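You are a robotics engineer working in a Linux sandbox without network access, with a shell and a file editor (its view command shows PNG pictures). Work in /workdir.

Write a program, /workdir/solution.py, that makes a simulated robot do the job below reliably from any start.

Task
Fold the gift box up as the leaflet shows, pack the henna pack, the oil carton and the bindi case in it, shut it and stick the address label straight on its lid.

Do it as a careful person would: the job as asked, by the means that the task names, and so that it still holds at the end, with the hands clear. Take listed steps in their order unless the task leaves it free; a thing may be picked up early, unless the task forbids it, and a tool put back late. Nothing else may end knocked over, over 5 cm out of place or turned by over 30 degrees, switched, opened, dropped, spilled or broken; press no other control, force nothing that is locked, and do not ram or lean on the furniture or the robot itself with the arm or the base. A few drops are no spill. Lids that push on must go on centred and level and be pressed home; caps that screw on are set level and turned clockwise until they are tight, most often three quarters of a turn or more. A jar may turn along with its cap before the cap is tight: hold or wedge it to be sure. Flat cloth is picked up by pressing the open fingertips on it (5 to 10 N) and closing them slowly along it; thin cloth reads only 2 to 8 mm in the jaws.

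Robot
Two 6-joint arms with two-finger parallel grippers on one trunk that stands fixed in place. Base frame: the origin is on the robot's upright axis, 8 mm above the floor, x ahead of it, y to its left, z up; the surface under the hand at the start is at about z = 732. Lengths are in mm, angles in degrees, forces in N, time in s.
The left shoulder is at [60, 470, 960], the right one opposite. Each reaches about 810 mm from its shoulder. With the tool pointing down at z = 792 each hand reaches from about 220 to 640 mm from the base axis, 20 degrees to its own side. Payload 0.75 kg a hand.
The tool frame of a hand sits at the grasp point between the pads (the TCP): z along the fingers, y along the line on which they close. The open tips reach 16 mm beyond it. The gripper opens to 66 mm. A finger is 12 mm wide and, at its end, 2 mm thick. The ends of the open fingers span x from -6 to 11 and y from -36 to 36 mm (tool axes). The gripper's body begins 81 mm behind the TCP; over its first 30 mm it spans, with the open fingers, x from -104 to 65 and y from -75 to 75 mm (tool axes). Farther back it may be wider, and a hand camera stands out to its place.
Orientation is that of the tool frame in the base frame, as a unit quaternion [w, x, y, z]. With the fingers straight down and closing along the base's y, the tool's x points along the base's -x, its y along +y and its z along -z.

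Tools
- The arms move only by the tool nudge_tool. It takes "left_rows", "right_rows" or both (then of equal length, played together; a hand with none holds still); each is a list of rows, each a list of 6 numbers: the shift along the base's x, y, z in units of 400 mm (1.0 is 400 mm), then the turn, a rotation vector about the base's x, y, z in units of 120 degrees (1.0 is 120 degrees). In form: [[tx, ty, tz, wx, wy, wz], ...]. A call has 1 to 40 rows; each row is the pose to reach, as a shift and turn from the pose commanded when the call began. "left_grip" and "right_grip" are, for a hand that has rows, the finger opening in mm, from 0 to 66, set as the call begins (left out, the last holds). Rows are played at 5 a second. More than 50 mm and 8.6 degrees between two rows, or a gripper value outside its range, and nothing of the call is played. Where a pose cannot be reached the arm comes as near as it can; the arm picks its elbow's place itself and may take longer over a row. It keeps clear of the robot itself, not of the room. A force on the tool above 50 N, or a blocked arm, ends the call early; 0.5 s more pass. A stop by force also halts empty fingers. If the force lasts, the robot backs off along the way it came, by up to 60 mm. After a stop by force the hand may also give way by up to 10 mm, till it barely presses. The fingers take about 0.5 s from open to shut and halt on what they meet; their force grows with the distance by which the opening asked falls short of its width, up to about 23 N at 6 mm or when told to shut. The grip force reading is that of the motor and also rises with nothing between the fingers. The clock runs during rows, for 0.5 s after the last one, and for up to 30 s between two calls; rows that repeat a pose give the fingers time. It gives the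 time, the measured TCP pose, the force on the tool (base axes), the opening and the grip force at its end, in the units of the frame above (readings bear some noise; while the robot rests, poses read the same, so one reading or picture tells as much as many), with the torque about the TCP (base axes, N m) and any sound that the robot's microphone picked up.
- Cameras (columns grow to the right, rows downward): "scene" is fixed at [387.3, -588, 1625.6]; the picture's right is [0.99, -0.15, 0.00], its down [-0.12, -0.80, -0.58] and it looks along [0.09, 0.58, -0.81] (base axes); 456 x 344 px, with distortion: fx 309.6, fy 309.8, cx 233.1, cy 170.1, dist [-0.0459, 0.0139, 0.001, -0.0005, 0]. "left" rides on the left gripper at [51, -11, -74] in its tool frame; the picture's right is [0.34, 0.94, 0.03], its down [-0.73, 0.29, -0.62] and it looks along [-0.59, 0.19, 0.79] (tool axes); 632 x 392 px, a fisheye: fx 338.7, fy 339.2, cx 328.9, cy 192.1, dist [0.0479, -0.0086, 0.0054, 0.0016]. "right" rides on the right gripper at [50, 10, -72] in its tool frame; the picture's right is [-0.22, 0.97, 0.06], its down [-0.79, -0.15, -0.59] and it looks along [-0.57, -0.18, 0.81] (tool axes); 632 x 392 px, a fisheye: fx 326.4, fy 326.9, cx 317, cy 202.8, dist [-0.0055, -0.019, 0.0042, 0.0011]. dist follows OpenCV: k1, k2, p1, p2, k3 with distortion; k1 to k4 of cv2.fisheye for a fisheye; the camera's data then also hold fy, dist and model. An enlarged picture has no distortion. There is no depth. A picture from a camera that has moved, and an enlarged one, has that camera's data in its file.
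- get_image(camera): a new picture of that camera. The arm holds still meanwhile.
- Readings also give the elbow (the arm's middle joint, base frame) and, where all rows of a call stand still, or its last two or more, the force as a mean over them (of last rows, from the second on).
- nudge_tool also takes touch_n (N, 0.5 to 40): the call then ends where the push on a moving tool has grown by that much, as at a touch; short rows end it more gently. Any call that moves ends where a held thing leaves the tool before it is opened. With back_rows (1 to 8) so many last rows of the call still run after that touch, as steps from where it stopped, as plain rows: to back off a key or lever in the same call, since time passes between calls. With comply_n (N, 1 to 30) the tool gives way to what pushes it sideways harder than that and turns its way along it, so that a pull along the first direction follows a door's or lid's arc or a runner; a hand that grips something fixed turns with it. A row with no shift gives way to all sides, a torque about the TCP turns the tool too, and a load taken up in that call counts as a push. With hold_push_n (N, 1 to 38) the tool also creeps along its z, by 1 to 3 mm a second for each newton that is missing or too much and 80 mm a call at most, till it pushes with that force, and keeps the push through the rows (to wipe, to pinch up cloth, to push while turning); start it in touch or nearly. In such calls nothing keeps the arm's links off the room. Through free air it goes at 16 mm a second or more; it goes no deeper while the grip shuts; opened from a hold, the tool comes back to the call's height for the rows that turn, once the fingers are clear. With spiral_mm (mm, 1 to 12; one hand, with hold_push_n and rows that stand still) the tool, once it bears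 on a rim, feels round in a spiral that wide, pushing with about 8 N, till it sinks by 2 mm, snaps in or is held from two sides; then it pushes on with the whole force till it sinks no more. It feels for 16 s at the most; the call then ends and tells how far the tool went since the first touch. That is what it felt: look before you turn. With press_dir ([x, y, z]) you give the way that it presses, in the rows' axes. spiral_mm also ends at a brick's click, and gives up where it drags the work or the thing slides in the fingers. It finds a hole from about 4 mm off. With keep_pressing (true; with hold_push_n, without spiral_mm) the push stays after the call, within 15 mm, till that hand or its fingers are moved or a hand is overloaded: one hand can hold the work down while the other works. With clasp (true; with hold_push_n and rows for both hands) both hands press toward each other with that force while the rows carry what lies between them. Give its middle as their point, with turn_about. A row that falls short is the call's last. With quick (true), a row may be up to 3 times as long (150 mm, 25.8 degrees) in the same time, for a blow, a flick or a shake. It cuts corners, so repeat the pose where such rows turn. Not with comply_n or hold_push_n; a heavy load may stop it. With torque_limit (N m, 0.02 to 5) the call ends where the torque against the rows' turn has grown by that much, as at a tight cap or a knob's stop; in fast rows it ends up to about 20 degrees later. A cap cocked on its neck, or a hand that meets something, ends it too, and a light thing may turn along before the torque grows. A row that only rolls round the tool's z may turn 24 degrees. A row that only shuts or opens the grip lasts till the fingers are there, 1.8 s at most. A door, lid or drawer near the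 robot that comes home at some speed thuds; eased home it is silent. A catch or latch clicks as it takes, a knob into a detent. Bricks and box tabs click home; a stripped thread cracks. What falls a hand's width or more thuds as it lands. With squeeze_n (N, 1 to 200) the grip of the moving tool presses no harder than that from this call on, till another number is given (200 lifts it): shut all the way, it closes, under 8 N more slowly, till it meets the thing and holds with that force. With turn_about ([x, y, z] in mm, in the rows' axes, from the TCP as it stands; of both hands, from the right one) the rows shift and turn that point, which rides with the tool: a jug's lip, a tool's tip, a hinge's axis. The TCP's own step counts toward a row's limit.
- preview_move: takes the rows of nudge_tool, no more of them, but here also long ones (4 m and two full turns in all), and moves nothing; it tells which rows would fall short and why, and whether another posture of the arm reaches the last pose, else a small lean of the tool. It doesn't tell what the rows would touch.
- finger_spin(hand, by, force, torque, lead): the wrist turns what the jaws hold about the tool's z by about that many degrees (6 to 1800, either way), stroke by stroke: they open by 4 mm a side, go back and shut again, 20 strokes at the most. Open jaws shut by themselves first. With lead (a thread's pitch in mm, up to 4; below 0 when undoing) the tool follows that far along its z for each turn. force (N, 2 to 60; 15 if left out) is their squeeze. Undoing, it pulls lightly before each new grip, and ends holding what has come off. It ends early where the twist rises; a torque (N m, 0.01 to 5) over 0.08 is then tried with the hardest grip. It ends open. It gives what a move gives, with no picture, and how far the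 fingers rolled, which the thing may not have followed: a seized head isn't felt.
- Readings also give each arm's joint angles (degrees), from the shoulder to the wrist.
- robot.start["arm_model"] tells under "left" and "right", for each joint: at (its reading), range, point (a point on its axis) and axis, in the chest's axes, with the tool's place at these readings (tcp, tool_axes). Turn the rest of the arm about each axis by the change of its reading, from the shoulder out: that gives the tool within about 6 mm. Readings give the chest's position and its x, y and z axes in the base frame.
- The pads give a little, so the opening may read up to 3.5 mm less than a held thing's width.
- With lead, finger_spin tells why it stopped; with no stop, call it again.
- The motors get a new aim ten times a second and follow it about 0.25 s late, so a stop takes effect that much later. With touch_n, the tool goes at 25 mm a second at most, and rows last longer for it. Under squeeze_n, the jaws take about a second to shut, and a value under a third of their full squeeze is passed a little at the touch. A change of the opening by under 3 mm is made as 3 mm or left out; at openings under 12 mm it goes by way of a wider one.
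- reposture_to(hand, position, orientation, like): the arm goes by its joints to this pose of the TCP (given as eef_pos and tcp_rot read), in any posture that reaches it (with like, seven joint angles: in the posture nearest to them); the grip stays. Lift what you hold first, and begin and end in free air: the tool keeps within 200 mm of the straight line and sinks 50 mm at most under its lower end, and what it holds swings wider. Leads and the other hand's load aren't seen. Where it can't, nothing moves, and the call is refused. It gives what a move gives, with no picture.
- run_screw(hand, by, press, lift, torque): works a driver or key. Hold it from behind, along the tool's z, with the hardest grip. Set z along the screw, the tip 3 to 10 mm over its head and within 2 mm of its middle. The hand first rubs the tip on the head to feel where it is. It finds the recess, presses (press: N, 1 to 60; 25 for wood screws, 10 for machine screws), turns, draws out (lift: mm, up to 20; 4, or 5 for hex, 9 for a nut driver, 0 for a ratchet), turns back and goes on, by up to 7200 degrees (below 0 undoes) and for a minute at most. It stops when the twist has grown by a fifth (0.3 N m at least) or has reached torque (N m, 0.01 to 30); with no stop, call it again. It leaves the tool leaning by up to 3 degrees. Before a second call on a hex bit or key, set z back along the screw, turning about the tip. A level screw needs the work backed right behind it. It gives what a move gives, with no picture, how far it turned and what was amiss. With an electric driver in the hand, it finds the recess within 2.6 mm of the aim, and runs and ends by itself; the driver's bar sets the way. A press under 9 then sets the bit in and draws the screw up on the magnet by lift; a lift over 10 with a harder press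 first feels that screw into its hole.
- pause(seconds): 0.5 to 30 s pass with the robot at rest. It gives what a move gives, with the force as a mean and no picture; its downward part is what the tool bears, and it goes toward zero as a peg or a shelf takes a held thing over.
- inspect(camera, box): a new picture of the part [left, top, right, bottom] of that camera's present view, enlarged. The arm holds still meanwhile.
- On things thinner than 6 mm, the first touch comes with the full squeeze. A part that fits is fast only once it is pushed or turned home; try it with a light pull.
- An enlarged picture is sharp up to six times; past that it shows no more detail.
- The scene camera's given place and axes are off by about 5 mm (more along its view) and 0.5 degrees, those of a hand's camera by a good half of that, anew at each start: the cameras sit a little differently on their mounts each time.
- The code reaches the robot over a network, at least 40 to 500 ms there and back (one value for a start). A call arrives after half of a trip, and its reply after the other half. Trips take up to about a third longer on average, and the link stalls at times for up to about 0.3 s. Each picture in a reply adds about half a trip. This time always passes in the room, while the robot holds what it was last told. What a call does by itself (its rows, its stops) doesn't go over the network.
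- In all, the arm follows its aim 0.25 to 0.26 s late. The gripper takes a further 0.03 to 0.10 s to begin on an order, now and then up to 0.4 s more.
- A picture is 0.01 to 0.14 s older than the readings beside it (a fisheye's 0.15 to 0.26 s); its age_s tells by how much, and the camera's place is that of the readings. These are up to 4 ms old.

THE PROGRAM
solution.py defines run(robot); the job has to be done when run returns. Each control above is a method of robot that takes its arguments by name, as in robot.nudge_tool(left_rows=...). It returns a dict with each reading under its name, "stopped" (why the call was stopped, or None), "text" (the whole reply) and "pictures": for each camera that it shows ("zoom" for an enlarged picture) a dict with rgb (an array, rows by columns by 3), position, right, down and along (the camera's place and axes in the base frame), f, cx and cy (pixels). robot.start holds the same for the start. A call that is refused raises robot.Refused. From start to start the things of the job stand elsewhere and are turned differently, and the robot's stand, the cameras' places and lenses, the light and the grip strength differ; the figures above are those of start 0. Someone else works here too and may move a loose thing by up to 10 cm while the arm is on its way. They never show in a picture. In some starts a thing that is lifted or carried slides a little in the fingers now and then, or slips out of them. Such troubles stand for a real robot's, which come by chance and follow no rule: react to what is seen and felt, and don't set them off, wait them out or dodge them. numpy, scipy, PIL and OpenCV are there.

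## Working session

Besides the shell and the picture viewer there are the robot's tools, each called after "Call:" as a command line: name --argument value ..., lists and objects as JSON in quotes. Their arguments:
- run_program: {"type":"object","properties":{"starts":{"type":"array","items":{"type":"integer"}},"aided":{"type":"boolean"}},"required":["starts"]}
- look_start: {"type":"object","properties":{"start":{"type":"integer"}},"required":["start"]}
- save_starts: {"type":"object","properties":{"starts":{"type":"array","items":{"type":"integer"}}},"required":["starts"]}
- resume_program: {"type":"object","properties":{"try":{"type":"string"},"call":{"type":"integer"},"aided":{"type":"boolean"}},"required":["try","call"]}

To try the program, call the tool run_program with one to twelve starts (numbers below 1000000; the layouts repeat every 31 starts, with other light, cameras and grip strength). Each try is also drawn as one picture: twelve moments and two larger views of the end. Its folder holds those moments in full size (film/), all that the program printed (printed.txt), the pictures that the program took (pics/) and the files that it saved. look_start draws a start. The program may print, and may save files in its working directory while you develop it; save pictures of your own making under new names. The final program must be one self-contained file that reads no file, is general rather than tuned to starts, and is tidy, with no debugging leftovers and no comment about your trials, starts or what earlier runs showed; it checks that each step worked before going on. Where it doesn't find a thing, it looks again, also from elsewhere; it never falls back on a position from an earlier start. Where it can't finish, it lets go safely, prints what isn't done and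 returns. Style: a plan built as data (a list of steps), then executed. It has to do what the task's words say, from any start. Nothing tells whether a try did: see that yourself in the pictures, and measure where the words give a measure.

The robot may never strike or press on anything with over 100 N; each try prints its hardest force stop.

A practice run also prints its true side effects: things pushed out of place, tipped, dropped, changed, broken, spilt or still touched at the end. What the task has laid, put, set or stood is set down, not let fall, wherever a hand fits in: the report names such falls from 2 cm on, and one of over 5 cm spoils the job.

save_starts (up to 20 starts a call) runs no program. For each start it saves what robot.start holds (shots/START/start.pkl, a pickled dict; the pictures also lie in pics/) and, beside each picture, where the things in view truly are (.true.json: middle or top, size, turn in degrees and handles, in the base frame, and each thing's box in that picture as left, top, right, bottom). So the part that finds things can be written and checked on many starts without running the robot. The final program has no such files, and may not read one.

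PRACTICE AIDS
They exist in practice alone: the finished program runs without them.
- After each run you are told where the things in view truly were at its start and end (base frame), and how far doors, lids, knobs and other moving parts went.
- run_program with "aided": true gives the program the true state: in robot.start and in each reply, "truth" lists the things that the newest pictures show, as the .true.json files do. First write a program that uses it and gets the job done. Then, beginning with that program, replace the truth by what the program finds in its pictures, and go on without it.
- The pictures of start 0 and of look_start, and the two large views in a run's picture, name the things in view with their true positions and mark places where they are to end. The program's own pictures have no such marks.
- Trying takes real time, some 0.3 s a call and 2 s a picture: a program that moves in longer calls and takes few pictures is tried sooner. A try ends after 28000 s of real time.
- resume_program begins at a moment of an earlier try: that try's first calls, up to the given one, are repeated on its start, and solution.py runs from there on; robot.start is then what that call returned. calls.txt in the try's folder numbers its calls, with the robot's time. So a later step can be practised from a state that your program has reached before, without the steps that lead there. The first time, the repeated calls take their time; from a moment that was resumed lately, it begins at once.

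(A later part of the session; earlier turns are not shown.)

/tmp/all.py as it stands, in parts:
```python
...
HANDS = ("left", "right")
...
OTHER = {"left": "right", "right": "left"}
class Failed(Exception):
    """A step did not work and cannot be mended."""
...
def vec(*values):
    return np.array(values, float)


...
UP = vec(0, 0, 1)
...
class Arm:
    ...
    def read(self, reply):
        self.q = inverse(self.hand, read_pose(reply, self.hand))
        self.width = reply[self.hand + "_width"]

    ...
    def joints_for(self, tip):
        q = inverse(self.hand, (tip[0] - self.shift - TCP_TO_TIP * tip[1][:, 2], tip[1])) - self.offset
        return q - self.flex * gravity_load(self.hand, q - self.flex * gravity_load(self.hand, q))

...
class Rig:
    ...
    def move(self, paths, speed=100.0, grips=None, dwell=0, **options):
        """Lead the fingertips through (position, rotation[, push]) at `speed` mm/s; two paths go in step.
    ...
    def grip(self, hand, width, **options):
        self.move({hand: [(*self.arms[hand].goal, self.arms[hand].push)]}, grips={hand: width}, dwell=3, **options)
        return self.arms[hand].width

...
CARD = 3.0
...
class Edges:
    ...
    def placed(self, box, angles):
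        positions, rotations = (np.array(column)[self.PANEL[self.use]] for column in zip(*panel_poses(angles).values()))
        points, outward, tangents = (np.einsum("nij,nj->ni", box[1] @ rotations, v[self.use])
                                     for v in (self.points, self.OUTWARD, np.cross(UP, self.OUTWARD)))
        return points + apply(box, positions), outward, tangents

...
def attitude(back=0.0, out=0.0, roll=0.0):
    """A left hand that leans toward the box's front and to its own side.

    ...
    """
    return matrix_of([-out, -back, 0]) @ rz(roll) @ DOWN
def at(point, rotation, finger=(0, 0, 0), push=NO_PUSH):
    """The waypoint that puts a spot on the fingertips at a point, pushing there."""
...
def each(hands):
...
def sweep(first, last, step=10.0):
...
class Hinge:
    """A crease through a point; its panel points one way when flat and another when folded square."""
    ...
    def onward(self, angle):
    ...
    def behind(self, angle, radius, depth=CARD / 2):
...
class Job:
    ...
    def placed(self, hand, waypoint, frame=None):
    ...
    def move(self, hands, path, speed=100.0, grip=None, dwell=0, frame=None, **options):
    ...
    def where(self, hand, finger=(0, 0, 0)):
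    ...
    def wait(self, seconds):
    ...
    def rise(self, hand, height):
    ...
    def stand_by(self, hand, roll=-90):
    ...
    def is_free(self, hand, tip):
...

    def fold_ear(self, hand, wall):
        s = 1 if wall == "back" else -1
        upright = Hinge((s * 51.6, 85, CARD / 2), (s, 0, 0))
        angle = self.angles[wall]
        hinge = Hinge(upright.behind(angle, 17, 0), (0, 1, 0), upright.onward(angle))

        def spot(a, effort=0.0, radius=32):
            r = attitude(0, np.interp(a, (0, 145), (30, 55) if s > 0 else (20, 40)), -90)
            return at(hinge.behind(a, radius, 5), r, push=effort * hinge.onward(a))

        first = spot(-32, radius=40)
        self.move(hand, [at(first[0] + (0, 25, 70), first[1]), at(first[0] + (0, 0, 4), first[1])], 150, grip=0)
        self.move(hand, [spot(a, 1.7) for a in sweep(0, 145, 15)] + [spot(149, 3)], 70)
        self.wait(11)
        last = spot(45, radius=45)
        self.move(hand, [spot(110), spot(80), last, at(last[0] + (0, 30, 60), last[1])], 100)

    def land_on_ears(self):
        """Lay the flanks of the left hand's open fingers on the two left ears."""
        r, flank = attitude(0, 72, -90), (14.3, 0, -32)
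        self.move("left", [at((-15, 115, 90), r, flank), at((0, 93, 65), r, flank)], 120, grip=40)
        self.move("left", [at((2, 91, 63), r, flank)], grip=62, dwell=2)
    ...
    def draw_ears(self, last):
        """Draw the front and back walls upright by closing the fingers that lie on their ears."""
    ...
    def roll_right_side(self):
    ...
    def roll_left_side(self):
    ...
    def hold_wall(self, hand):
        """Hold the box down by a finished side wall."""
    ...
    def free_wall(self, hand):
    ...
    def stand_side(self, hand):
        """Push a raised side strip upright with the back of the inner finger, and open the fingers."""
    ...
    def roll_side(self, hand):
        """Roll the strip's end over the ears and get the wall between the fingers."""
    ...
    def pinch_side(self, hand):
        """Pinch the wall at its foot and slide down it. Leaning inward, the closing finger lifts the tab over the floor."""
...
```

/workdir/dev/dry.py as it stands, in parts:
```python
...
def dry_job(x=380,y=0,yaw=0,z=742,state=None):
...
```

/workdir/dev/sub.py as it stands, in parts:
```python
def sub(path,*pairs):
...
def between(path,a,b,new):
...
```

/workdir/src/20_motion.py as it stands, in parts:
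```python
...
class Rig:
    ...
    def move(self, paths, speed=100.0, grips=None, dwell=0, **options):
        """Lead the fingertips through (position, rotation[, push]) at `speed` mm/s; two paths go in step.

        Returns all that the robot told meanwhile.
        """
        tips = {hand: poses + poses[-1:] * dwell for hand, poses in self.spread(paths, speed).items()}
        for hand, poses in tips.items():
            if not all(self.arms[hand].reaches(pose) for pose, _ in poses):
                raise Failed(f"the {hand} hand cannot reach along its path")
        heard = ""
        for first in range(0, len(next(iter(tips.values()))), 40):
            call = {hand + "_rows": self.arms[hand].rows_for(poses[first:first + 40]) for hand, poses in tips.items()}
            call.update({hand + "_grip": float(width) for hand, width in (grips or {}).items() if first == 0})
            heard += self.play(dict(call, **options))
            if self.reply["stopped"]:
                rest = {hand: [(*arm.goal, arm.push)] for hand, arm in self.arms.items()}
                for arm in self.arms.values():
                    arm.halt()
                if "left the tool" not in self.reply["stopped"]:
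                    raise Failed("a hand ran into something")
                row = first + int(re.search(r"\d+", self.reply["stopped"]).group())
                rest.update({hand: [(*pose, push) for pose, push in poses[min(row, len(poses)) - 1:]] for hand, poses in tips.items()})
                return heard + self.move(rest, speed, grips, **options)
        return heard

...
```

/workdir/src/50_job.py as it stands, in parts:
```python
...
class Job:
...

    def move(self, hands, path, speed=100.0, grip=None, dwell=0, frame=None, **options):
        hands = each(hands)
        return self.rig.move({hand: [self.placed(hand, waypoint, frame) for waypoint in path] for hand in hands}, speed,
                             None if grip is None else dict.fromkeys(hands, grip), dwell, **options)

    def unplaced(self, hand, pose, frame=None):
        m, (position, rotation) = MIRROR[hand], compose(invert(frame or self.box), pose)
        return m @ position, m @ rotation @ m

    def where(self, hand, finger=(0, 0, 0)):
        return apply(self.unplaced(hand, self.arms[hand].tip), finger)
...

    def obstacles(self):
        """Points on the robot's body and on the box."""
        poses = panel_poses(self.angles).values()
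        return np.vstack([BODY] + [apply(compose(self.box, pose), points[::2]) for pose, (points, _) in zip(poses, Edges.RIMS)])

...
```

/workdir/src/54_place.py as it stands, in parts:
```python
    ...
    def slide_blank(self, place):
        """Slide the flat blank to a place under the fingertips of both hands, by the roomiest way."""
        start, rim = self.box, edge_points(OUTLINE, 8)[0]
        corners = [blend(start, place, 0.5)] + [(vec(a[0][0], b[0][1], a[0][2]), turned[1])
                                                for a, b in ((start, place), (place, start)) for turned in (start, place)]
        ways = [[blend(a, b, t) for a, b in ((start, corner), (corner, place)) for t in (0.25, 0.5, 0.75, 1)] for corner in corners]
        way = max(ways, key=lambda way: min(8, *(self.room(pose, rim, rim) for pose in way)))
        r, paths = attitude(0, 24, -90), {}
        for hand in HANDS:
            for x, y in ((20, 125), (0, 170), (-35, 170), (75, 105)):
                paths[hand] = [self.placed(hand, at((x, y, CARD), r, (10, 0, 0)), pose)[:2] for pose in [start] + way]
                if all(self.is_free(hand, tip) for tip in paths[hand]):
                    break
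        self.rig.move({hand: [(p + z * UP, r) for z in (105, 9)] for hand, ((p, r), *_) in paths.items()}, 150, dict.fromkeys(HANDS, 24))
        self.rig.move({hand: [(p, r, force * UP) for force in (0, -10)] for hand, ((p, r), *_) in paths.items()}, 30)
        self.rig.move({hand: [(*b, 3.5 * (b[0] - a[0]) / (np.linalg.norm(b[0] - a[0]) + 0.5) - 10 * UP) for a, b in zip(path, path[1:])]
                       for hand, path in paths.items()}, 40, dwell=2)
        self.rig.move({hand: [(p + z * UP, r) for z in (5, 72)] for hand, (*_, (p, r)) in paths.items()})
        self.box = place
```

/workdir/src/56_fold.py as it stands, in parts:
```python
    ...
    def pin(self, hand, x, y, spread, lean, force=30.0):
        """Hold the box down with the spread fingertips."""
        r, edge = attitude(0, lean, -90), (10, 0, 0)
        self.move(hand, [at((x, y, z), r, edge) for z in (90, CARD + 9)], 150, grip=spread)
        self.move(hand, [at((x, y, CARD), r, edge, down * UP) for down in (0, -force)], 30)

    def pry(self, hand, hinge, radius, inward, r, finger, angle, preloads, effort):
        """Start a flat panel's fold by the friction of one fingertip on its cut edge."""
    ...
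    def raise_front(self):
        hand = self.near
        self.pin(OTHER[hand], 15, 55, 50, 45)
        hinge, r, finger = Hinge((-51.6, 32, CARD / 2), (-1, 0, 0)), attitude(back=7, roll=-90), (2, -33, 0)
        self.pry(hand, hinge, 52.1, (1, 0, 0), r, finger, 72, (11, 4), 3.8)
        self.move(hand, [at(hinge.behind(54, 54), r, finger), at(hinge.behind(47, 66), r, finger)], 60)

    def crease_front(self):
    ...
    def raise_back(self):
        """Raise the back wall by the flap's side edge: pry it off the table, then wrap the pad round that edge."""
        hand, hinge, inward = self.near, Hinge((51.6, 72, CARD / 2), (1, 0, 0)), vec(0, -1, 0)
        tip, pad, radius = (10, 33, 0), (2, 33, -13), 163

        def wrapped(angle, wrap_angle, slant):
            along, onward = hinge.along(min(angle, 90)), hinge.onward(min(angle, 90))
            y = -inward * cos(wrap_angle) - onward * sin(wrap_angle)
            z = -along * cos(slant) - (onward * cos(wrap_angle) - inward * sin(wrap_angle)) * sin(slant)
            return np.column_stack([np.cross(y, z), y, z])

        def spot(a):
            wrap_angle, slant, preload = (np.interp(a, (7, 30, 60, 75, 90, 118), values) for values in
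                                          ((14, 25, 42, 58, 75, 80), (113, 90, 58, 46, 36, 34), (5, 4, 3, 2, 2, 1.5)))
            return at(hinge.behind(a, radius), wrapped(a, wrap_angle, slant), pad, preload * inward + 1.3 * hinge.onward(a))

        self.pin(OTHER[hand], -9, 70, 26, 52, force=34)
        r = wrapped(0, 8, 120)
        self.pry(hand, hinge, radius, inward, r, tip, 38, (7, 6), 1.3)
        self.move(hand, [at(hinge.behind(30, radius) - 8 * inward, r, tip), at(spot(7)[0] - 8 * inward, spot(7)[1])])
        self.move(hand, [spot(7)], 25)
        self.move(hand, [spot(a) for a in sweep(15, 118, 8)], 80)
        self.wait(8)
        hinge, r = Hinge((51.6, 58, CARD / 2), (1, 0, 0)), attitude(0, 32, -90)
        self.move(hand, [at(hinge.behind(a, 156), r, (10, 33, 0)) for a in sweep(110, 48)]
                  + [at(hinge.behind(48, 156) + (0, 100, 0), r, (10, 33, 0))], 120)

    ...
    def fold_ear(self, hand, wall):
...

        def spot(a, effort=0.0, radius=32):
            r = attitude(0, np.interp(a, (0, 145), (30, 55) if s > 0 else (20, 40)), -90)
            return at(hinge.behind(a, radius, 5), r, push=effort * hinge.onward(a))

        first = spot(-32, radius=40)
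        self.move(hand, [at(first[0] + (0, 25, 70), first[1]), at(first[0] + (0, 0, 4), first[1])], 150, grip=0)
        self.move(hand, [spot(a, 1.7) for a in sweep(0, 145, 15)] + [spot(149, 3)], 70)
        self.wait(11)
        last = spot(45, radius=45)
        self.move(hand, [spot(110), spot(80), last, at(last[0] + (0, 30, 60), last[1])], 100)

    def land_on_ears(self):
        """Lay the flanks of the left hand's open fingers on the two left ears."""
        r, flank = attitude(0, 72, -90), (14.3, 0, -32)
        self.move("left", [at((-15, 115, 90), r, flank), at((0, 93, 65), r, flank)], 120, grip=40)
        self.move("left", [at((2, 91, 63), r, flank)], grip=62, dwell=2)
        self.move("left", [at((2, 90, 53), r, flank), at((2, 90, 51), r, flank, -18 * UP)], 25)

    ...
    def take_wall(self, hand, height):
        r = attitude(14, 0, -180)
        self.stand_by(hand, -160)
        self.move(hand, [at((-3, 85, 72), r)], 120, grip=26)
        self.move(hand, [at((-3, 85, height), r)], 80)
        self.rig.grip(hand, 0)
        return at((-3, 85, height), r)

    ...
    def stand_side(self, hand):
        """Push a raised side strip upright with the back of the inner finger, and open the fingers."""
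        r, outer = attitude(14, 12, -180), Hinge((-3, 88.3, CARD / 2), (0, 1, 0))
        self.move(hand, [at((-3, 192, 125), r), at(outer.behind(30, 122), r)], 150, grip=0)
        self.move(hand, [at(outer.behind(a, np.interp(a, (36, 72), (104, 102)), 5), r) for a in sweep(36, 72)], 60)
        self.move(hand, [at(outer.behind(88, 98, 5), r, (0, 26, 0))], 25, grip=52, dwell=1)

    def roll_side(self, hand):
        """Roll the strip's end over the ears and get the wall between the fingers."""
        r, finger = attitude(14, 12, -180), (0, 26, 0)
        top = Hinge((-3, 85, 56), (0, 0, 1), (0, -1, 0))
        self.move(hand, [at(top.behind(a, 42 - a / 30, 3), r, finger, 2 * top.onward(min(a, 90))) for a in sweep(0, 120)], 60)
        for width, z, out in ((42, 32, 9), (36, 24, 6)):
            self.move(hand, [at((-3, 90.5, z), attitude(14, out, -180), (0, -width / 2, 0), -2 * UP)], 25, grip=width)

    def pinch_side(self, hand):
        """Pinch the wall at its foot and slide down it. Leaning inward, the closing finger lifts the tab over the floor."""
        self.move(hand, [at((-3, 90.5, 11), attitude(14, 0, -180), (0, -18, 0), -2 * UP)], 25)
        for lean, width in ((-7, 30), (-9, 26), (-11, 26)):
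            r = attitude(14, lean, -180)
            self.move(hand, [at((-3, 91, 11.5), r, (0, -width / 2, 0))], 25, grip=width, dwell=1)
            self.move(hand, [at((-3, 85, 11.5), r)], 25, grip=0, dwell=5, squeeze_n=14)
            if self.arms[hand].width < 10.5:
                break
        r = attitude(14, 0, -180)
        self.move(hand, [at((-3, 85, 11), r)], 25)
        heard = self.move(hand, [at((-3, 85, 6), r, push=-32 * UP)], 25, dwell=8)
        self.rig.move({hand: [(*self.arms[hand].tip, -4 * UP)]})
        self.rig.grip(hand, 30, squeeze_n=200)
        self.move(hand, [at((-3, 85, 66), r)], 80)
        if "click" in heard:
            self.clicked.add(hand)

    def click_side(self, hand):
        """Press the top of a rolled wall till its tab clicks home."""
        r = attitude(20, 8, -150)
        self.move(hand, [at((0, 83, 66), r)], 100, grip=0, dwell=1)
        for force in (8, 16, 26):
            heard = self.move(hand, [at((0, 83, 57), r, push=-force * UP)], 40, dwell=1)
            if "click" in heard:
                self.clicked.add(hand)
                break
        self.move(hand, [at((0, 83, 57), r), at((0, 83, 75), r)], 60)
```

```bash
cd /workdir
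cat dev/sub.py; python3 - <<'E'
exec(open('dev/sub.py').read())
between('50','    def move(self, hands','    def unplaced','''    def move(self, hands, path, speed=100.0, grip=None, dwell=0, frame=None, **options):
        """Follow waypoints. A hand that holds the box down braces it against the other hand's push."""
        paths = {hand: [self.placed(hand, waypoint, frame) for waypoint in path] for hand in each(hands)}
        grips = None if grip is None else dict.fromkeys(paths, grip)
        for hand, arm in self.arms.items():
            if hand not in paths and arm.push[2] < -20:
                paths[hand] = [(*arm.goal, vec(*-0.7 * push[:2], arm.push[2])) for _, _, push in paths[OTHER[hand]]]
        return self.rig.move(paths, speed, grips, dwell, **options)

''')
sub('50',('''    def obstacles(self):''','''    def can_follow(self, hand, path, frame=None):
        return all(self.is_free(hand, self.placed(hand, waypoint, frame)[:2]) for waypoint in path)

    def obstacles(self):'''))
s=open('src/54_place.py').read()
s=s[:s.index("        r, paths = attitude(0, 24, -90), {}")].replace('"""Slide the flat blank to a place under the fingertips of both hands, by the roomiest way."""','"""Clasp the flat blank by the outer edges of its back ears, and slide it to a place by the roomiest way."""')+'''
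        def spot(lean, out, z, inward=0, down=0):
            return at((68, 131.4 + out, z), attitude(lean, 14), corner, (0, -inward, -down))

        def both(spots, frames, speed, **options):
            self.rig.move({hand: [self.placed(hand, spot(leans[hand], *values), frame) for frame in frames for values in spots]
                           for hand in HANDS}, speed, **options)

        corner = (10, 16, 0)
        leans = {hand: next((lean for lean in (8, 20, 30) if all(self.can_follow(hand, [spot(lean, 6, 0), spot(lean, 6, 105)], pose)
                                                                 for pose in [start] + way)), 40) for hand in HANDS}
        both([(6, 105), (6, 9)], [start], 150, grips=dict.fromkeys(HANDS, 32))
        both([(6, 1), (6, 1, 0, 5), (2, 0, 2, 5)] + [(0, 0, 5, down) for down in (5, 4, 3, 2, 1)] + [(0, z, 5) for z in (0, 2, 5, 9)],
             [start], 25, dwell=1)
        if sum(self.where(hand, corner)[1] for hand in HANDS) < 252:
            raise Failed("the flat box slipped from the fingers")
        both([(0, 9, 5)], way, 50, dwell=1)
        self.box = place
        both([(0, 4, 5), (0, 4), (8, 5), (8, 72)], [place], 80)
'''
open('src/54_place.py','w').write(s)
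sub('56',('''        r, edge = attitude(0, lean, -90), (10, 0, 0)
''','''        r, edge = attitude(0, lean, -90), (10, 0, 0)
        self.rise(hand, 40)
'''),
('''        self.pin(OTHER[hand], 15, 55, 50, 45)
        hinge, r, finger = Hinge((-51.6, 32, CARD / 2), (-1, 0, 0)), attitude(back=7, roll=-90), (2, -33, 0)
        self.pry(hand, hinge, 52.1, (1, 0, 0), r, finger, 72, (11, 4), 3.8)
        self.move(hand, [at(hinge.behind(54, 54), r, finger), at(hinge.behind(47, 66), r, finger)], 60)
''','''        self.pin(OTHER[hand], 26, 10, 46, 45)
        hinge, r, finger = Hinge((-51.6, 29, CARD / 2), (-1, 0, 0)), attitude(8, 10, -90), (10, -33, 0)
        self.pry(hand, hinge, 52.1, (1, 0, 0), r, finger, 70, (17, 12), 4.5)
        self.move(hand, [at(hinge.behind(50, 54), r, finger), at(hinge.behind(45, 66), r, finger)], 60)
'''),
('''        self.pin(OTHER[hand], -9, 70, 26, 52, force=34)
        r = wrapped(0, 8, 120)''','''        self.pin(OTHER[hand], 14, 10, 60, 45, force=34)
        r = wrapped(0, 8, 120)'''),
('''        self.move(hand, [spot(7)], 25)
''','''        self.pin(OTHER[hand], -9, 70, 26, 52, force=34)
        self.move(hand, [spot(7)], 25)
'''))
between('56','        def spot(a, effort=0.0, radius=32):','    def land_on_ears','''        def spot(a, effort=0.0, radius=32):
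            out = np.interp(a, (0, 145), (40, 55) if s > 0 else (24, 40))
            return at(hinge.behind(a, radius, 5), attitude(np.interp(a, (50, 115), (-s * lean, 0)), out, -90), push=effort * hinge.onward(a))

        # The hand leans away from the ear, or its tapered fingers would wedge the ear against the table.
        for lean in (24, 19, 14, 8):
            first = spot(-26, radius=36)
            approach = [at(first[0] + (0, 25, 70), first[1]), at(first[0] + (0, 0, 4), first[1])]
            if self.can_follow(hand, approach):
                break
        self.move(hand, approach, 150, grip=0)
        self.move(hand, [spot(a, 1.7) for a in sweep(0, 145 + 3 * s)] + [spot(150 + 3 * s, 3)], 50)
        self.wait(11)
        last = spot(45, radius=45)
        self.move(hand, [spot(110), spot(80), last, at(last[0] + (0, 30, 60), last[1])], 100)

''')
between('56','        r = attitude(14, 0, -180)\n        self.move(hand, [at((-3, 85, 11), r)], 25)','    def click_side','''        heard = ""
        for lean, squeeze in ((lean, 14), (-17, 14), (-5, 6)):
            r = attitude(14, lean, -180)
            heard += self.move(hand, [at((-3, 85, self.where(hand)[2]), r, push=-28 * UP)], 25, grip=0, dwell=3, squeeze_n=squeeze)
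        self.rig.move({hand: [(*self.arms[hand].tip, -2 * UP)]})
        self.rig.grip(hand, 30, squeeze_n=200)
        self.move(hand, [at((-3, 85, 66), r)], 80)
        if "click" in heard:
            self.clicked.add(hand)
        else:
            self.click_side(hand)

''')
sub('56',('"""Pinch the wall at its foot and slide down it. Leaning inward, the closing finger lifts the tab over the floor."""','''"""Pinch the wall at its foot and slide down it.

        Leaning inward, the closing finger lifts the tab over the floor; leaning more, it draws the tab into its slot.
        """'''))
E
grep -n "def roll_right_side" -A32 src/56_fold.py
```

```text
def sub(path,*pairs):
    path=path if '/' in path else __import__('glob').glob('/workdir/src/'+path+'*')[0]
    s=open(path).read()
    for a,b in pairs:
        assert s.count(a)==1,(path,a,s.count(a))
        s=s.replace(a,b)
    open(path,'w').write(s)
def between(path,a,b,new):
    path=path if '/' in path else __import__('glob').glob('/workdir/src/'+path+'*')[0]
    s=open(path).read(); i=s.index(a); j=s.index(b,i+1) if b else len(s)
    open(path,'w').write(s[:i]+new+s[j:])
144:    def roll_right_side(self):
145-        self.land_on_ears()
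146-        if self.rolled("right"):
147-            self.draw_ears(50)
148-            self.click_side("right")
149-        else:
150-            self.stand_side("right")
151-            self.draw_ears(41)
152-            self.roll_side("right")
153-            self.pinch_side("right")
154-
155-    def raise_left_side(self):
156-        self.hold_wall("right")
157-        self.pry_side("left")
158-        self.free_wall("right")
159-
160-    def roll_left_side(self):
161-        if self.rolled("left"):
162-            self.click_side("left")
163-        else:
164-            self.hold_wall("right")
165-            self.stand_side("left")
166-            self.roll_side("left")
167-            self.free_wall("right")
168-            self.stand_by("right")
169-            self.pinch_side("left")
170-
171-    def rolled(self, side):
172-        return self.angles[side + " outer"] > 80 and self.angles[side + " top"] > 60
173-
174-    def side_locked(self, side):
175-        """Whether a side wall was heard to click and is seen to stand."""
176-        square = {f"{side} {name}": 90 for name in ("outer", "top", "inner")}
```

```bash
cd /workdir && python3 - <<'E'
exec(open('dev/sub.py').read())
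between('56','    def roll_right_side','    def raise_left_side','''    def roll_right_side(self):
        self.land_on_ears()
        self.stand_side("right")
        self.draw_ears(41 if self.angles["right outer"] < 80 else 50)
        self.roll_side("right")
        self.pinch_side("right")

''')
between('56','    def roll_left_side','    def side_locked','''    def roll_left_side(self):
        self.hold_wall("right")
        self.stand_side("left")
        self.roll_side("left")
        self.free_wall("right")
        self.stand_by("right")
        self.pinch_side("left")

    def hooked(self, side):
        """Whether a side strip's end is already bent over."""
        return self.angles[side + " top"] + self.angles[side + " inner"] > 70

''')
sub('56',('''        """Push a raised side strip upright with the back of the inner finger, and open the fingers."""
''','''        """Push a raised, straight side strip upright with the back of the inner finger, and open the fingers."""
        if self.hooked(hand):
            return
'''),
('''        r, finger = attitude(14, 12, -180), (0, 26, 0)
        top = Hinge((-3, 85, 56), (0, 0, 1), (0, -1, 0))
        self.move(hand, [at(top.behind(a, 42 - a / 30, 3), r, finger, 2 * top.onward(min(a, 90))) for a in sweep(0, 120)], 60)
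''','''        if self.hooked(hand):
            r, finger, outer = attitude(14, 35, -180), (0, -33, 0), Hinge((-3, 88.3, CARD / 2), (0, 1, 0))
            self.move(hand, [at((-3, 175, 80), r, finger), at(outer.behind(30, 62), r, finger)], 150, grip=66)
            self.move(hand, [at(outer.behind(a, 42), r, finger, 2.5 * outer.onward(a)) for a in sweep(35, 88)], 60)
        else:
            r, finger, top = attitude(14, 12, -180), (0, 26, 0), Hinge((-3, 85, 56), (0, 0, 1), (0, -1, 0))
            self.move(hand, [at(top.behind(a, 42 - a / 30, 3), r, finger, 2 * top.onward(min(a, 90))) for a in sweep(0, 120)], 60)
'''))
E
cat dev/dryfull.py; cat dev/dry.py | head -90
```

```text
import sys; ARGS=sys.argv[1:]; sys.argv=['x']
exec(open('/workdir/dev/dry.py').read())
import traceback,os
def track_box(v,b,a,r): return b,a
def agreement(*a): return np.ones(9)
def search_block(v,name,*a): return TB[name]
def match_block(v,name,*a): return TB[name]
def fit_block(v,g,*a): return g,np.ones(len(v))
Job.holds=lambda s,g:(setattr(s.arms['left'],'width',g.size[1]-1) or True)
Job.packed=lambda s,n:bool(list(itertools.islice(s.look_round('left',s.box[0],270),2)))
_ls=Job.label_sits; Job.label_sits=lambda s:_ls(s) or True
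def one(n):
    global TB
    import io,contextlib; buf=io.StringIO()
    with contextlib.redirect_stdout(buf):
        T=start_truth(n); b=T['gift box']; job=dry_job(*b['centre'][:2],b['yaw']+90,b['centre'][2]-1.5); job.first_place=job.box
        if glob.glob('/workdir/runs/055_start%d'%n): T=pickle.load(open('/workdir/runs/055_start%d/views.pkl'%n,'rb'))[-1]['truth']
        TB={g:true_block(g,T) for g in GOODS+(BOARD,LABEL) if g in T}
        if len(TB)<5: return '%d incomplete'%n
        if abs(wrap(yaw_of(TB[LABEL].pose)))>90: TB[LABEL].pose=TB[LABEL].pose[0],TB[LABEL].pose[1]@rz(180)
        P=[]
        for i,s in enumerate(make_plan(job)):
            if i==0: continue
            try: s.action(); s.check()
            except Exception: print(i,traceback.format_exc()[-600:]); break
            if 'room' in s.title: P.append('%s %.0f'%(job.box[0][:2].round(),yaw_of(job.box)))
    return '== %d %s\n'%(n,P)+'\n'.join(dict.fromkeys(buf.getvalue().split('\n')))
from multiprocessing import Pool
print(''.join(Pool(2).map(one,eval(ARGS[0]))))
# dry run of an experiment with ideal motion: reach, plate, hand-hand and table clearances; draws moments
exec(open('/workdir/dev/lib.py').read()); exec(open('/workdir/dev/model.py').read())
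exec(open('/workdir/dev/survey.py').read())
SHOTS=[]; VERBOSE=True; WORST={}
def log(*a): pass
def checkpoint(*a): pass
def snap(*a,**k): pass
def tstate(): return ''
def tchange(): return ''
def relocate(job): pass
class Dev: truth=pickle.loads(pickle.load(open('/workdir/runs/049_start1/states.pkl','rb'))['sides'])['truth']
Rig.look=lambda *a:None
class FakeRobot:
    def pause(s,**k): return {}
def dry_job(x=380,y=0,yaw=0,z=742,state=None):
    rig=Rig.__new__(Rig); rig.robot=FakeRobot(); rig.arms={}; rig.reply=__import__('collections').defaultdict(lambda:None,text='')
    st=state or pickle.loads(pickle.load(open('/workdir/runs/006_start1/states.pkl','rb'))['cal']); rig.mounts=st['rig']['mounts']
    for h in HANDS:
        a=rig.arms[h]=Arm.__new__(Arm); a.__dict__.update(st['arms'][h])
    job=Job(rig); job.box=(vec(x,y,z),rz(yaw)); rig.job=job
    if state: job.__dict__.update(st['job']); job.things={n:Block(*b) for n,b in job.things.items()}
    return job
def _rows(self,steps):
    self.todo=steps; return []
def _play(self,call):
    import inspect
    who='/'.join(f.function for f in inspect.stack(0)[2:7] if f.function not in('move','<module>','experiment','<lambda>','dry','_m','one','mapstar','worker','run'))
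    hs=[h for h in HANDS if h+'_rows' in call]; res={}
    cards={n:apply(p,edge_points(PANELS[n][3],8)[0]+1.5*UP) for n,p in panel_poses(self.job.angles).items()}
    def note(k,v):
        res[k]=min(res.get(k,(999,)),v)
    for h in hs:
        if h+'_grip' in call: self.arms[h].width=call[h+'_grip']
    for i in range(len(self.arms[hs[0]].todo)):
        for h in hs:
            a=self.arms[h]; t,a.push=a.todo[i]; q=a.joints_for(t); note('jump',(-np.abs(q-a.q).max(),i)); a.q=a.aim=q
            m=np.minimum(q-JOINT_LOW,JOINT_HIGH-q); note('joint',(m.min(),'j%d'%m.argmin(),i)); note('plate',(*plate_gap(h,t,a.width),i))
            for k,p in hand_model(a.width).items():
                b=apply(compose(invert(self.job.box),t),p[1])
                if not k.startswith('fin'): note('table',(b[:,2].min(),k,i))
                if (b[:,2]<82).any(): note('wide',(-np.abs(b[b[:,2]<82,1]).max(),k,i))
                if not k.startswith('fin'):
                    for n,c in cards.items(): note('card',((apply(compose(invert(t),self.job.box),c)@p[2][:,:3].T+p[2][:,3]).max(1).min(),k,n,i))
        L,R=self.arms['left'],self.arms['right']; note('hands',(*hand_gap(L.tip,L.width,R.tip,R.width),i))
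    bad={k:v for k,v in res.items() if v[0]<dict(joint=2,plate=3,table=12,hands=8,wide=-2400,card=2,jump=-25)[k]}
    if bad and VERBOSE: print(' ',who,hs[0][0].upper(),'; '.join('%s %.0f %s'%(k,v[0],' '.join(map(str,v[1:]))) for k,v in bad.items()))
    return 'click'
Arm.rows_for=_rows; Rig.play=_play; _reaches=Arm.reaches
_move=Rig.move
def _m(self,*a,**k):
    Arm.reaches=lambda s,t,m=0:True
    try: return _move(self,*a,**k)
    finally: Arm.reaches=_reaches
Rig.move=_m
def render(hands,A,title='',eyes=((-1,0.0,0.25),(0,1,0.1),(-0.01,0,1)),size=330,scale=0.62):
    tris=[]
    for k,p in panel_polys(A).items():
        for i in range(1,len(p)-1): tris.append((p[[0,i,i+1]],(255,150,190)))
    for (t,w),c in zip(hands,((120,160,255),(130,220,130))):
        for v,_,_,sim in hand_model(w).values():
            for s in sim: tris.append((apply(t,v[s]),c))
    ims=[]
    for e in eyes:
        e=unit(vec(*e)); r=unit(np.cross(-e,UP)); u=np.cross(r,-e); M=np.array([r,-u,e]); im=np.full((size,size,3),255,np.uint8); Z=np.full((size,size),-1e9)
        for t,c in tris:
            p=(t-vec(20,0,90))@M.T*scale+[size/2,size/2,0]; n=np.cross(p[1]-p[0],p[2]-p[0])
            if np.linalg.norm(n)<1e-6: continue
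            n=unit(n); m=np.zeros((size,size),np.uint8); cv2.fillConvexPoly(m,np.round(p[:,:2]).astype(np.int32),1); yy,xx=np.nonzero(m)
            z=np.clip(p[0,2]-(n[0]*(xx-p[0,0])+n[1]*(yy-p[0,1]))/(n[2]+1e-9),p[:,2].min(),p[:,2].max()); k=z>Z[yy,xx]
            Z[yy[k],xx[k]]=z[k]; im[yy[k],xx[k]]=np.array(c)*(0.45+0.55*abs(n@unit(vec(.4,-.6,1))))
        ims.append(im)
    im=np.hstack(ims); cv2.putText(im,title,(3,14),0,.5,(0,0,0)); return im
def draw(job,title='',**A):
    import os
    if title not in os.environ.get('DRAW','').split(','): return
    SHOTS.append(render([(compose(invert(job.box),a.tip),a.width) for a in job.arms.values()],A,title))
def show(cols=1):
    while len(SHOTS)%cols: SHOTS.append(SHOTS[0]*0)
    save('m',np.vstack([np.hstack(SHOTS[i:i+cols]) for i in range(0,len(SHOTS),cols)]))
if len(sys.argv)>1 and sys.argv[0].endswith('dry.py'):
    exec(open('/workdir/dev/'+sys.argv[1]+'.py').read())
    if len(sys.argv)>3:
        experiment(dry_job(state=pickle.loads(pickle.load(open(glob.glob('/workdir/runs/'+sys.argv[2]+'*')[0]+'/states.pkl','rb'))[sys.argv[3]])))
    else:
        for pose in eval(sys.argv[2]) if len(sys.argv)>2 else [(384,35,-3)]:
            print(pose); experiment(dry_job(*pose))
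    if SHOTS: show()
```

```bash
cd /workdir && time python3 dev/dryfull.py "[0,2,4,6,9,11,13,14,15,16,17,19]" 2>&1 | grep -v 'shut_lid.*card' | cut -c1-170 | head -90
```

```text
== 0 ['[375.  40.] 0', '[375.  40.] 0', '[375.  40.] 0', '[375.  40.] 0']
  pry/raise_front L hands 2 rail/mount 28
  raise_front L hands 3 rail/mount 0
  rise/stand_by/survey L hands 5 rail/mount 0
  fold_ear/fold_ears L card -4 rail left wing 17
  fold_ear/fold_ears L card -1 rail left wing 0
  fold_ear/fold_ears L card -4 rail right wing 17
  fold_ear/fold_ears L card -1 rail right wing 0
== 2 ['[369. -50.] -8', '[375. -60.] 0', '[375.   0.] 0', '[375.   0.] 0']
  pry/raise_front L hands 2 mount/rail 28
  raise_front L hands 3 mount/rail 0
  rise/stand_by/survey L hands 5 mount/rail 0
  fold_ear/fold_ears L card -4 rail left wing 17
  fold_ear/fold_ears L card -1 rail left wing 0
  fold_ear/fold_ears L card -4 rail right wing 17
  fold_ear/fold_ears L card -1 rail right wing 0
  fold_ear/fold_ears L jump -31 9; joint -3 j4 9
  fold_ear/fold_ears L joint -2 j4 0
  stand_by/survey/stands L jump -29 0
  drag_box/make_room R card -4 cam right wing 2
  wedge/shut_lid R jump -26 3
== 4 ['[381. -90.] -8', '[ 357. -100.] 4', '[375.   0.] 0', '[375.   0.] 0']
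  pry/raise_front L hands 2 mount/rail 28
  raise_front L hands 3 mount/rail 0
  rise/stand_by/survey L hands 5 mount/rail 0
  fold_ear/fold_ears L card -4 rail left wing 17
  fold_ear/fold_ears L card -1 rail left wing 0
  fold_ear/fold_ears L card -4 rail right wing 17
  fold_ear/fold_ears L card -1 rail right wing 0
  fold_ear/fold_ears L jump -28 9; joint 0 j4 9
  fold_ear/fold_ears L joint 1 j4 0
  stand_by/survey/stands L jump -26 0
  pinch_side/roll_left_side L joint -6 j1 3
  pinch_side/roll_left_side L joint -1 j1 0
  drag_box/make_room R card 0 cam flap 10
  wedge/shut_lid R jump -26 3
== 6 ['[375. -20.] -8', '[375. -30.] 0', '[375.   0.] 0', '[375.   0.] 0']
  pry/raise_front L hands 2 mount/rail 28
  raise_front L hands 3 mount/rail 0
  rise/stand_by/survey L hands 5 mount/rail 0
  fold_ear/fold_ears L card -4 rail left wing 17
  fold_ear/fold_ears L card -1 rail left wing 0
  fold_ear/fold_ears L card -4 rail right wing 17
  fold_ear/fold_ears L card -1 rail right wing 0
  fold_ear/fold_ears L jump -26 6; joint -2 j4 9
  fold_ear/fold_ears L joint -1 j4 0
  stand_by/survey/stands L jump -26 0
  drag_box/make_room R card -0 cam right wing 1
  wedge/shut_lid R jump -26 3
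== 9 ['[375.  45.] 0', '[375.   0.] 0', '[375.   0.] 0', '[375.   0.] 0']
  pry/raise_front L hands 2 rail/mount 28
  raise_front L hands 3 rail/mount 0
  rise/stand_by/survey L hands 5 rail/mount 0
  fold_ear/fold_ears L card -4 rail left wing 17
  fold_ear/fold_ears L card -1 rail left wing 0
  fold_ear/fold_ears L card -4 rail right wing 17
  fold_ear/fold_ears L card -1 rail right wing 0
  wedge/shut_lid R jump -31 3; joint -0 j2 3
== 11 ['[375. -40.] 0', '[375. -40.] 0', '[375.   0.] 0', '[375.   0.] 0']
  pry/raise_front L hands 2 mount/rail 28
  raise_front L hands 3 mount/rail 0
  rise/stand_by/survey L hands 5 mount/rail 0
  fold_ear/fold_ears L card -4 rail left wing 17
  fold_ear/fold_ears L card -1 rail left wing 0
  fold_ear/fold_ears L card -4 rail right wing 17
  fold_ear/fold_ears L card -1 rail right wing 0
  wedge/shut_lid R jump -28 3
== 13 ['[ 375. -100.] -8', '[ 363. -100.] 0', '[375.   5.] 0', '[375.   5.] 0']
  pry/raise_front L hands 2 mount/rail 28
  raise_front L hands 3 mount/rail 0
  rise/stand_by/survey L hands 5 mount/rail 0
  fold_ear/fold_ears L card -4 rail left wing 17
  fold_ear/fold_ears L card -1 rail left wing 0
  fold_ear/fold_ears L card -4 rail right wing 17
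  fold_ear/fold_ears L card -1 rail right wing 0
  fold_ear/fold_ears L jump -26 9; joint 0 j4 9
  fold_ear/fold_ears L joint 1 j4 0
  pinch_side/roll_left_side L joint -4 j1 3
  pinch_side/roll_left_side L joint 1 j1 0
  wedge/shut_lid L jump -27 3
== 14 ['[375.  55.] 0', '[375.  55.] 0', '[375.   5.] 0', '[375.   5.] 0']
  pry/raise_front L hands 2 rail/mount 28
  raise_front L hands 3 rail/mount 0
  rise/stand_by/survey L hands 5 rail/mount 0
  fold_ear/fold_ears L card -4 rail left wing 17
  fold_ear/fold_ears L card -1 rail left wing 0
  fold_ear/fold_ears L card -4 rail right wing 17
  fold_ear/fold_ears L card -1 rail right wing 0
  wedge/shut_lid L jump -27 3
== 15 ['[369. -80.] 0', '[369. -80.] 0', '[375.   0.] 0', '[375.   0.] 0']
real	1m50.804s
user	3m38.109s
sys	0m0.383s
```

```bash
cd /workdir && python3 - <<'E'
exec(open('dev/sub.py').read())
sub('56',('''self.pin(OTHER[hand], 26, 10, 46, 45)''','''self.pin(OTHER[hand], 29, 10, 40, 45)'''),
('''Hinge((-51.6, 29, CARD / 2), (-1, 0, 0)), attitude(8, 10, -90)''','''Hinge((-51.6, 29, CARD / 2), (-1, 0, 0)), attitude(9, 16, -90)'''),
('finger, 70, (17, 12), 4.5)','finger, 66, (17, 12), 4.5)'),
('''        for lean, squeeze in ((lean, 14), (-17, 14), (-5, 6)):
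            r = attitude(14, lean, -180)''','''        for back, lean, squeeze in ((14, lean, 14), (20, -17, 14), (14, -5, 6)):
            r = attitude(back, lean, -180)'''))
between('56','        def spot(a, effort=0.0, radius=32):','    def land_on_ears','''        def spot(a, lean=0.0, effort=0.0, radius=32):
            out = np.interp(a, (0, 145), (40, 55) if s > 0 else (24, 40))
            return at(hinge.behind(a, radius, 5), attitude(np.interp(a, (50, 115), (-s * lean, 0)), out, -90), push=effort * hinge.onward(a))

        # The hand leans away from the ear, or its tapered fingers would wedge the ear against the table.
        for lean in (24, 20, 16, 12):
            first = spot(-26, lean, radius=36)
            approach = [at(first[0] + (0, 20, 55), first[1]), at(first[0] + (0, 0, 4), first[1])]
            path = [spot(a, lean, 1.7) for a in sweep(0, 145)] + [spot(149 + 2 * s, effort=3)]
            if self.can_follow(hand, approach + path):
                break
        self.move(hand, approach, 150, grip=0)
        self.move(hand, path, 50)
        self.wait(11)
        last = spot(45, radius=45)
        self.move(hand, [spot(110), spot(80), last, at(last[0] + (0, 30, 60), last[1])], 100)

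''')
E
python3 dev/dryfull.py "[2,4,13,16,17,19]" 2>&1 | grep -v 'shut_lid.*card' | cut -c1-170 | head -70
```

```text
== 2 ['[369. -50.] -8', '[375. -60.] 0', '[375.   0.] 0', '[375.   0.] 0']
  fold_ear/fold_ears L card -4 rail left wing 17
  fold_ear/fold_ears L card -1 rail left wing 0
  fold_ear/fold_ears L card -4 rail right wing 17
  fold_ear/fold_ears L card -1 rail right wing 0
  fold_ear/fold_ears L jump -201 6; joint -6 j4 5; plate -1 rail 4
  fold_ear/fold_ears L jump -346 1; joint -5 j4 0
  drag_box/make_room R card -4 cam right wing 2
  wedge/shut_lid R jump -26 3
== 4 ['[381. -90.] -8', '[ 357. -100.] 4', '[375.   0.] 0', '[375.   0.] 0']
  fold_ear/fold_ears L card -4 rail left wing 17
  fold_ear/fold_ears L card -1 rail left wing 0
  fold_ear/fold_ears L card -4 rail right wing 17
  fold_ear/fold_ears L card -1 rail right wing 0
  fold_ear/fold_ears L jump -311 6; joint -9 j5 6
  fold_ear/fold_ears L jump -355 0; joint -1 j4 0
  pinch_side/roll_left_side L joint -3 j1 4
  pinch_side/roll_left_side L joint 0 j1 0
  drag_box/make_room R card 0 cam flap 10
  wedge/shut_lid R jump -26 3
== 13 ['[ 375. -100.] -8', '[ 363. -100.] 0', '[375.   5.] 0', '[375.   5.] 0']
  fold_ear/fold_ears L card -4 rail left wing 17
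  fold_ear/fold_ears L card -1 rail left wing 0
  fold_ear/fold_ears L card -4 rail right wing 17
  fold_ear/fold_ears L card -1 rail right wing 0
  fold_ear/fold_ears L jump -69 6; joint -3 j4 6
  fold_ear/fold_ears L joint -3 j4 0
  pinch_side/roll_left_side L joint 0 j1 4
  wedge/shut_lid L jump -27 3
== 16 ['[363. -80.] 4', '[363. -80.] 4', '[363. -15.] -8', '[363. -15.] -8']
  fold_ear/fold_ears L card -4 rail left wing 17
  fold_ear/fold_ears L card -1 rail left wing 0
  fold_ear/fold_ears L jump -28 3
  fold_ear/fold_ears L joint 1 j4 6
  fold_ear/fold_ears L card -4 rail right wing 17
  fold_ear/fold_ears L card -1 rail right wing 0
  shut_lid R plate -0 rail 3
  shut_lid R plate -3 rail 1
== 17 ['[399. 100.] 4', '[381.  75.] 0', '[393.  40.] 4', '[393.  40.] 4']
  fold_ear/fold_ears L card -4 rail left wing 17
  fold_ear/fold_ears L card -1 rail left wing 0
  fold_ear/fold_ears L jump -30 6; joint 1 j4 6
  fold_ear/fold_ears L joint 2 j4 0
  fold_ear/fold_ears L card -4 rail right wing 17
  fold_ear/fold_ears L card -1 rail right wing 0
  pinch_side/roll_right_side R joint 2 j1 2
  pinch_side/roll_right_side R joint -7 j1 4
  pinch_side/roll_right_side R joint -3 j1 0
== 19 ['[375. -40.] 0', '[375. -40.] 0', '[375.   0.] 0', '[375.   0.] 0']
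  fold_ear/fold_ears L card -4 rail left wing 17
  fold_ear/fold_ears L card -1 rail left wing 0
  fold_ear/fold_ears L jump -27 4
  fold_ear/fold_ears L card -4 rail right wing 17
  fold_ear/fold_ears L card -1 rail right wing 0
  fold_ear/fold_ears L joint -1 j4 6
  fold_ear/fold_ears L joint -0 j4 0
  wedge/shut_lid R jump -28 3
```

```bash
cd /workdir && grep -n "JOINT_LOW\|JOINT_HIGH" src/10_geometry.py; cat > dev/t40.py <<'E'
import sys; sys.argv=['x']
exec(open('/workdir/dev/dry.py').read())
for x,y,yaw in ((375,-100,-8),(375,-50,0),(375,0,0),(375,50,0),(399,100,4)):
    job=dry_job(x,y,yaw); a=job.arms['left']; out=[]
    for p in ((-75,136,75),(-75,116,20),(-22,90,20),(-34,60,22)):
        best=min((abs(a.joints_for(job.placed('left',at(p,attitude(b,o,-90)))[:2])[4]),b,o) for b in range(-10,60,2) for o in range(-20,70,2))
        out.append(best[1:])
    print(x,y,yaw,out)
E
python3 dev/t40.py
```

```text
105:JOINT_LOW = vec(-173, -100, 22, -173, 8, -173)
106:JOINT_HIGH = vec(173, 68, 174, 173, 123, 173)
375 -100 -8 [(26, 30), (22, 28), (26, 30), (26, 32)]
375 -50 0 [(20, 32), (16, 28), (20, 30), (20, 32)]
375 0 0 [(20, 28), (16, 24), (20, 26), (20, 28)]
375 50 0 [(22, 24), (16, 22), (20, 22), (20, 24)]
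399 100 4 [(22, 24), (16, 20), (20, 20), (20, 22)]
```

```bash
cd /workdir && python3 - <<'E'
exec(open('dev/sub.py').read())
sub('56',('''        heard = ""
        for back, lean, squeeze in ((14, lean, 14), (20, -17, 14), (14, -5, 6)):
            r = attitude(back, lean, -180)
''','''        steep = [attitude(back, out, -180) for out in (-17, -14, -11) for back in (30, 24, 19)]
        steep, heard = next((r for r in steep if self.can_follow(hand, [at((-3, 85, 12), r)])), steep[-1]), ""
        for r, squeeze in ((r, 14), (steep, 14), (attitude(14, -5, -180), 6)):
'''.replace('(30, 24, 19)','(19, 25, 31)').replace('steep[-1]','steep[-3]')))
between('56','    def fold_ear(self','    def land_on_ears','''    def fold_ear(self, hand, wall):
        """Sweep an ear in with a pad, since a finger's tapered back would wedge it against the table; then crease it."""
        s = 1 if wall == "back" else -1
        upright = Hinge((s * 51.6, 85, CARD / 2), (s, 0, 0))
        angle = self.angles[wall]
        hinge = Hinge(upright.behind(angle, 17, 0), (0, 1, 0), upright.onward(angle))

        def spot(a, radius=32, width=0, effort=0.0):
            r = attitude(0, np.interp(a, (0, 145), (32, 55) if s > 0 else (30, 40)), -90)
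            return at(hinge.behind(a, radius, 5), r, (0, s * width / 2, 0), effort * hinge.onward(a))

        first, r, _ = spot(-35, 38, 44)
        self.move(hand, [at(first + (0, 35, 60), r), at(first + (0, 0, 4), r)], 150, grip=44)
        self.move(hand, [spot(a, 32, 44, 1.7) for a in sweep(0, 45, 15)], 50)
        self.move(hand, [spot(a, 39 - a / 5, 24, 2) for a in sweep(60, 90, 15)], 50, grip=24)
        self.move(hand, [spot(a, effort=1.7) for a in sweep(95, 145, 13)] + [spot(149 + 2 * s, effort=3)], 50, grip=0)
        self.wait(11)
        last, r, _ = spot(45, 45)
        self.move(hand, [spot(110), spot(80), at(last, r), at(last + (0, 30, 60), r)], 100)

''')
E
python3 - <<'E'
import sys; sys.argv=['x']
exec(open('/workdir/dev/lib.py').read())
print(attitude(0,0,-90).round(2), attitude(0,0,0).round(2))
E
python3 dev/dryfull.py "[2,4,13,16,17,19]" 2>&1 | grep -v 'shut_lid.*card\|rail .* wing' | cut -c1-170 | head -70
```

```text
[[-0.  1.  0.]
 [ 1.  0. -0.]
 [-0.  0. -1.]] [[-1.  0.  0.]
 [ 0.  1.  0.]
 [-0.  0. -1.]]
== 2 ['[369. -50.] -8', '[375. -60.] 0', '[375.   0.] 0', '[375.   0.] 0']
  drag_box/make_room R card -4 cam right wing 2
  wedge/shut_lid R jump -26 3
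== 4 ['[381. -90.] -8', '[ 357. -100.] 4', '[375.   0.] 0', '[375.   0.] 0']
  drag_box/make_room R card 0 cam flap 10
  wedge/shut_lid R jump -26 3
== 13 ['[ 375. -100.] -8', '[ 363. -100.] 0', '[375.   5.] 0', '[375.   5.] 0']
  wedge/shut_lid L jump -27 3
== 16 ['[363. -80.] 4', '[363. -80.] 4', '[363. -15.] -8', '[363. -15.] -8']
  shut_lid R plate -0 rail 3
  shut_lid R plate -3 rail 1
== 17 ['[399. 100.] 4', '[381.  75.] 0', '[393.  40.] 4', '[393.  40.] 4']
  pinch_side/roll_right_side R joint 2 j1 2
== 19 ['[375. -40.] 0', '[375. -40.] 0', '[375.   0.] 0', '[375.   0.] 0']
  wedge/shut_lid R jump -28 3
```

```bash
cd /workdir && python3 build.py full
```

```text
(no output)
```

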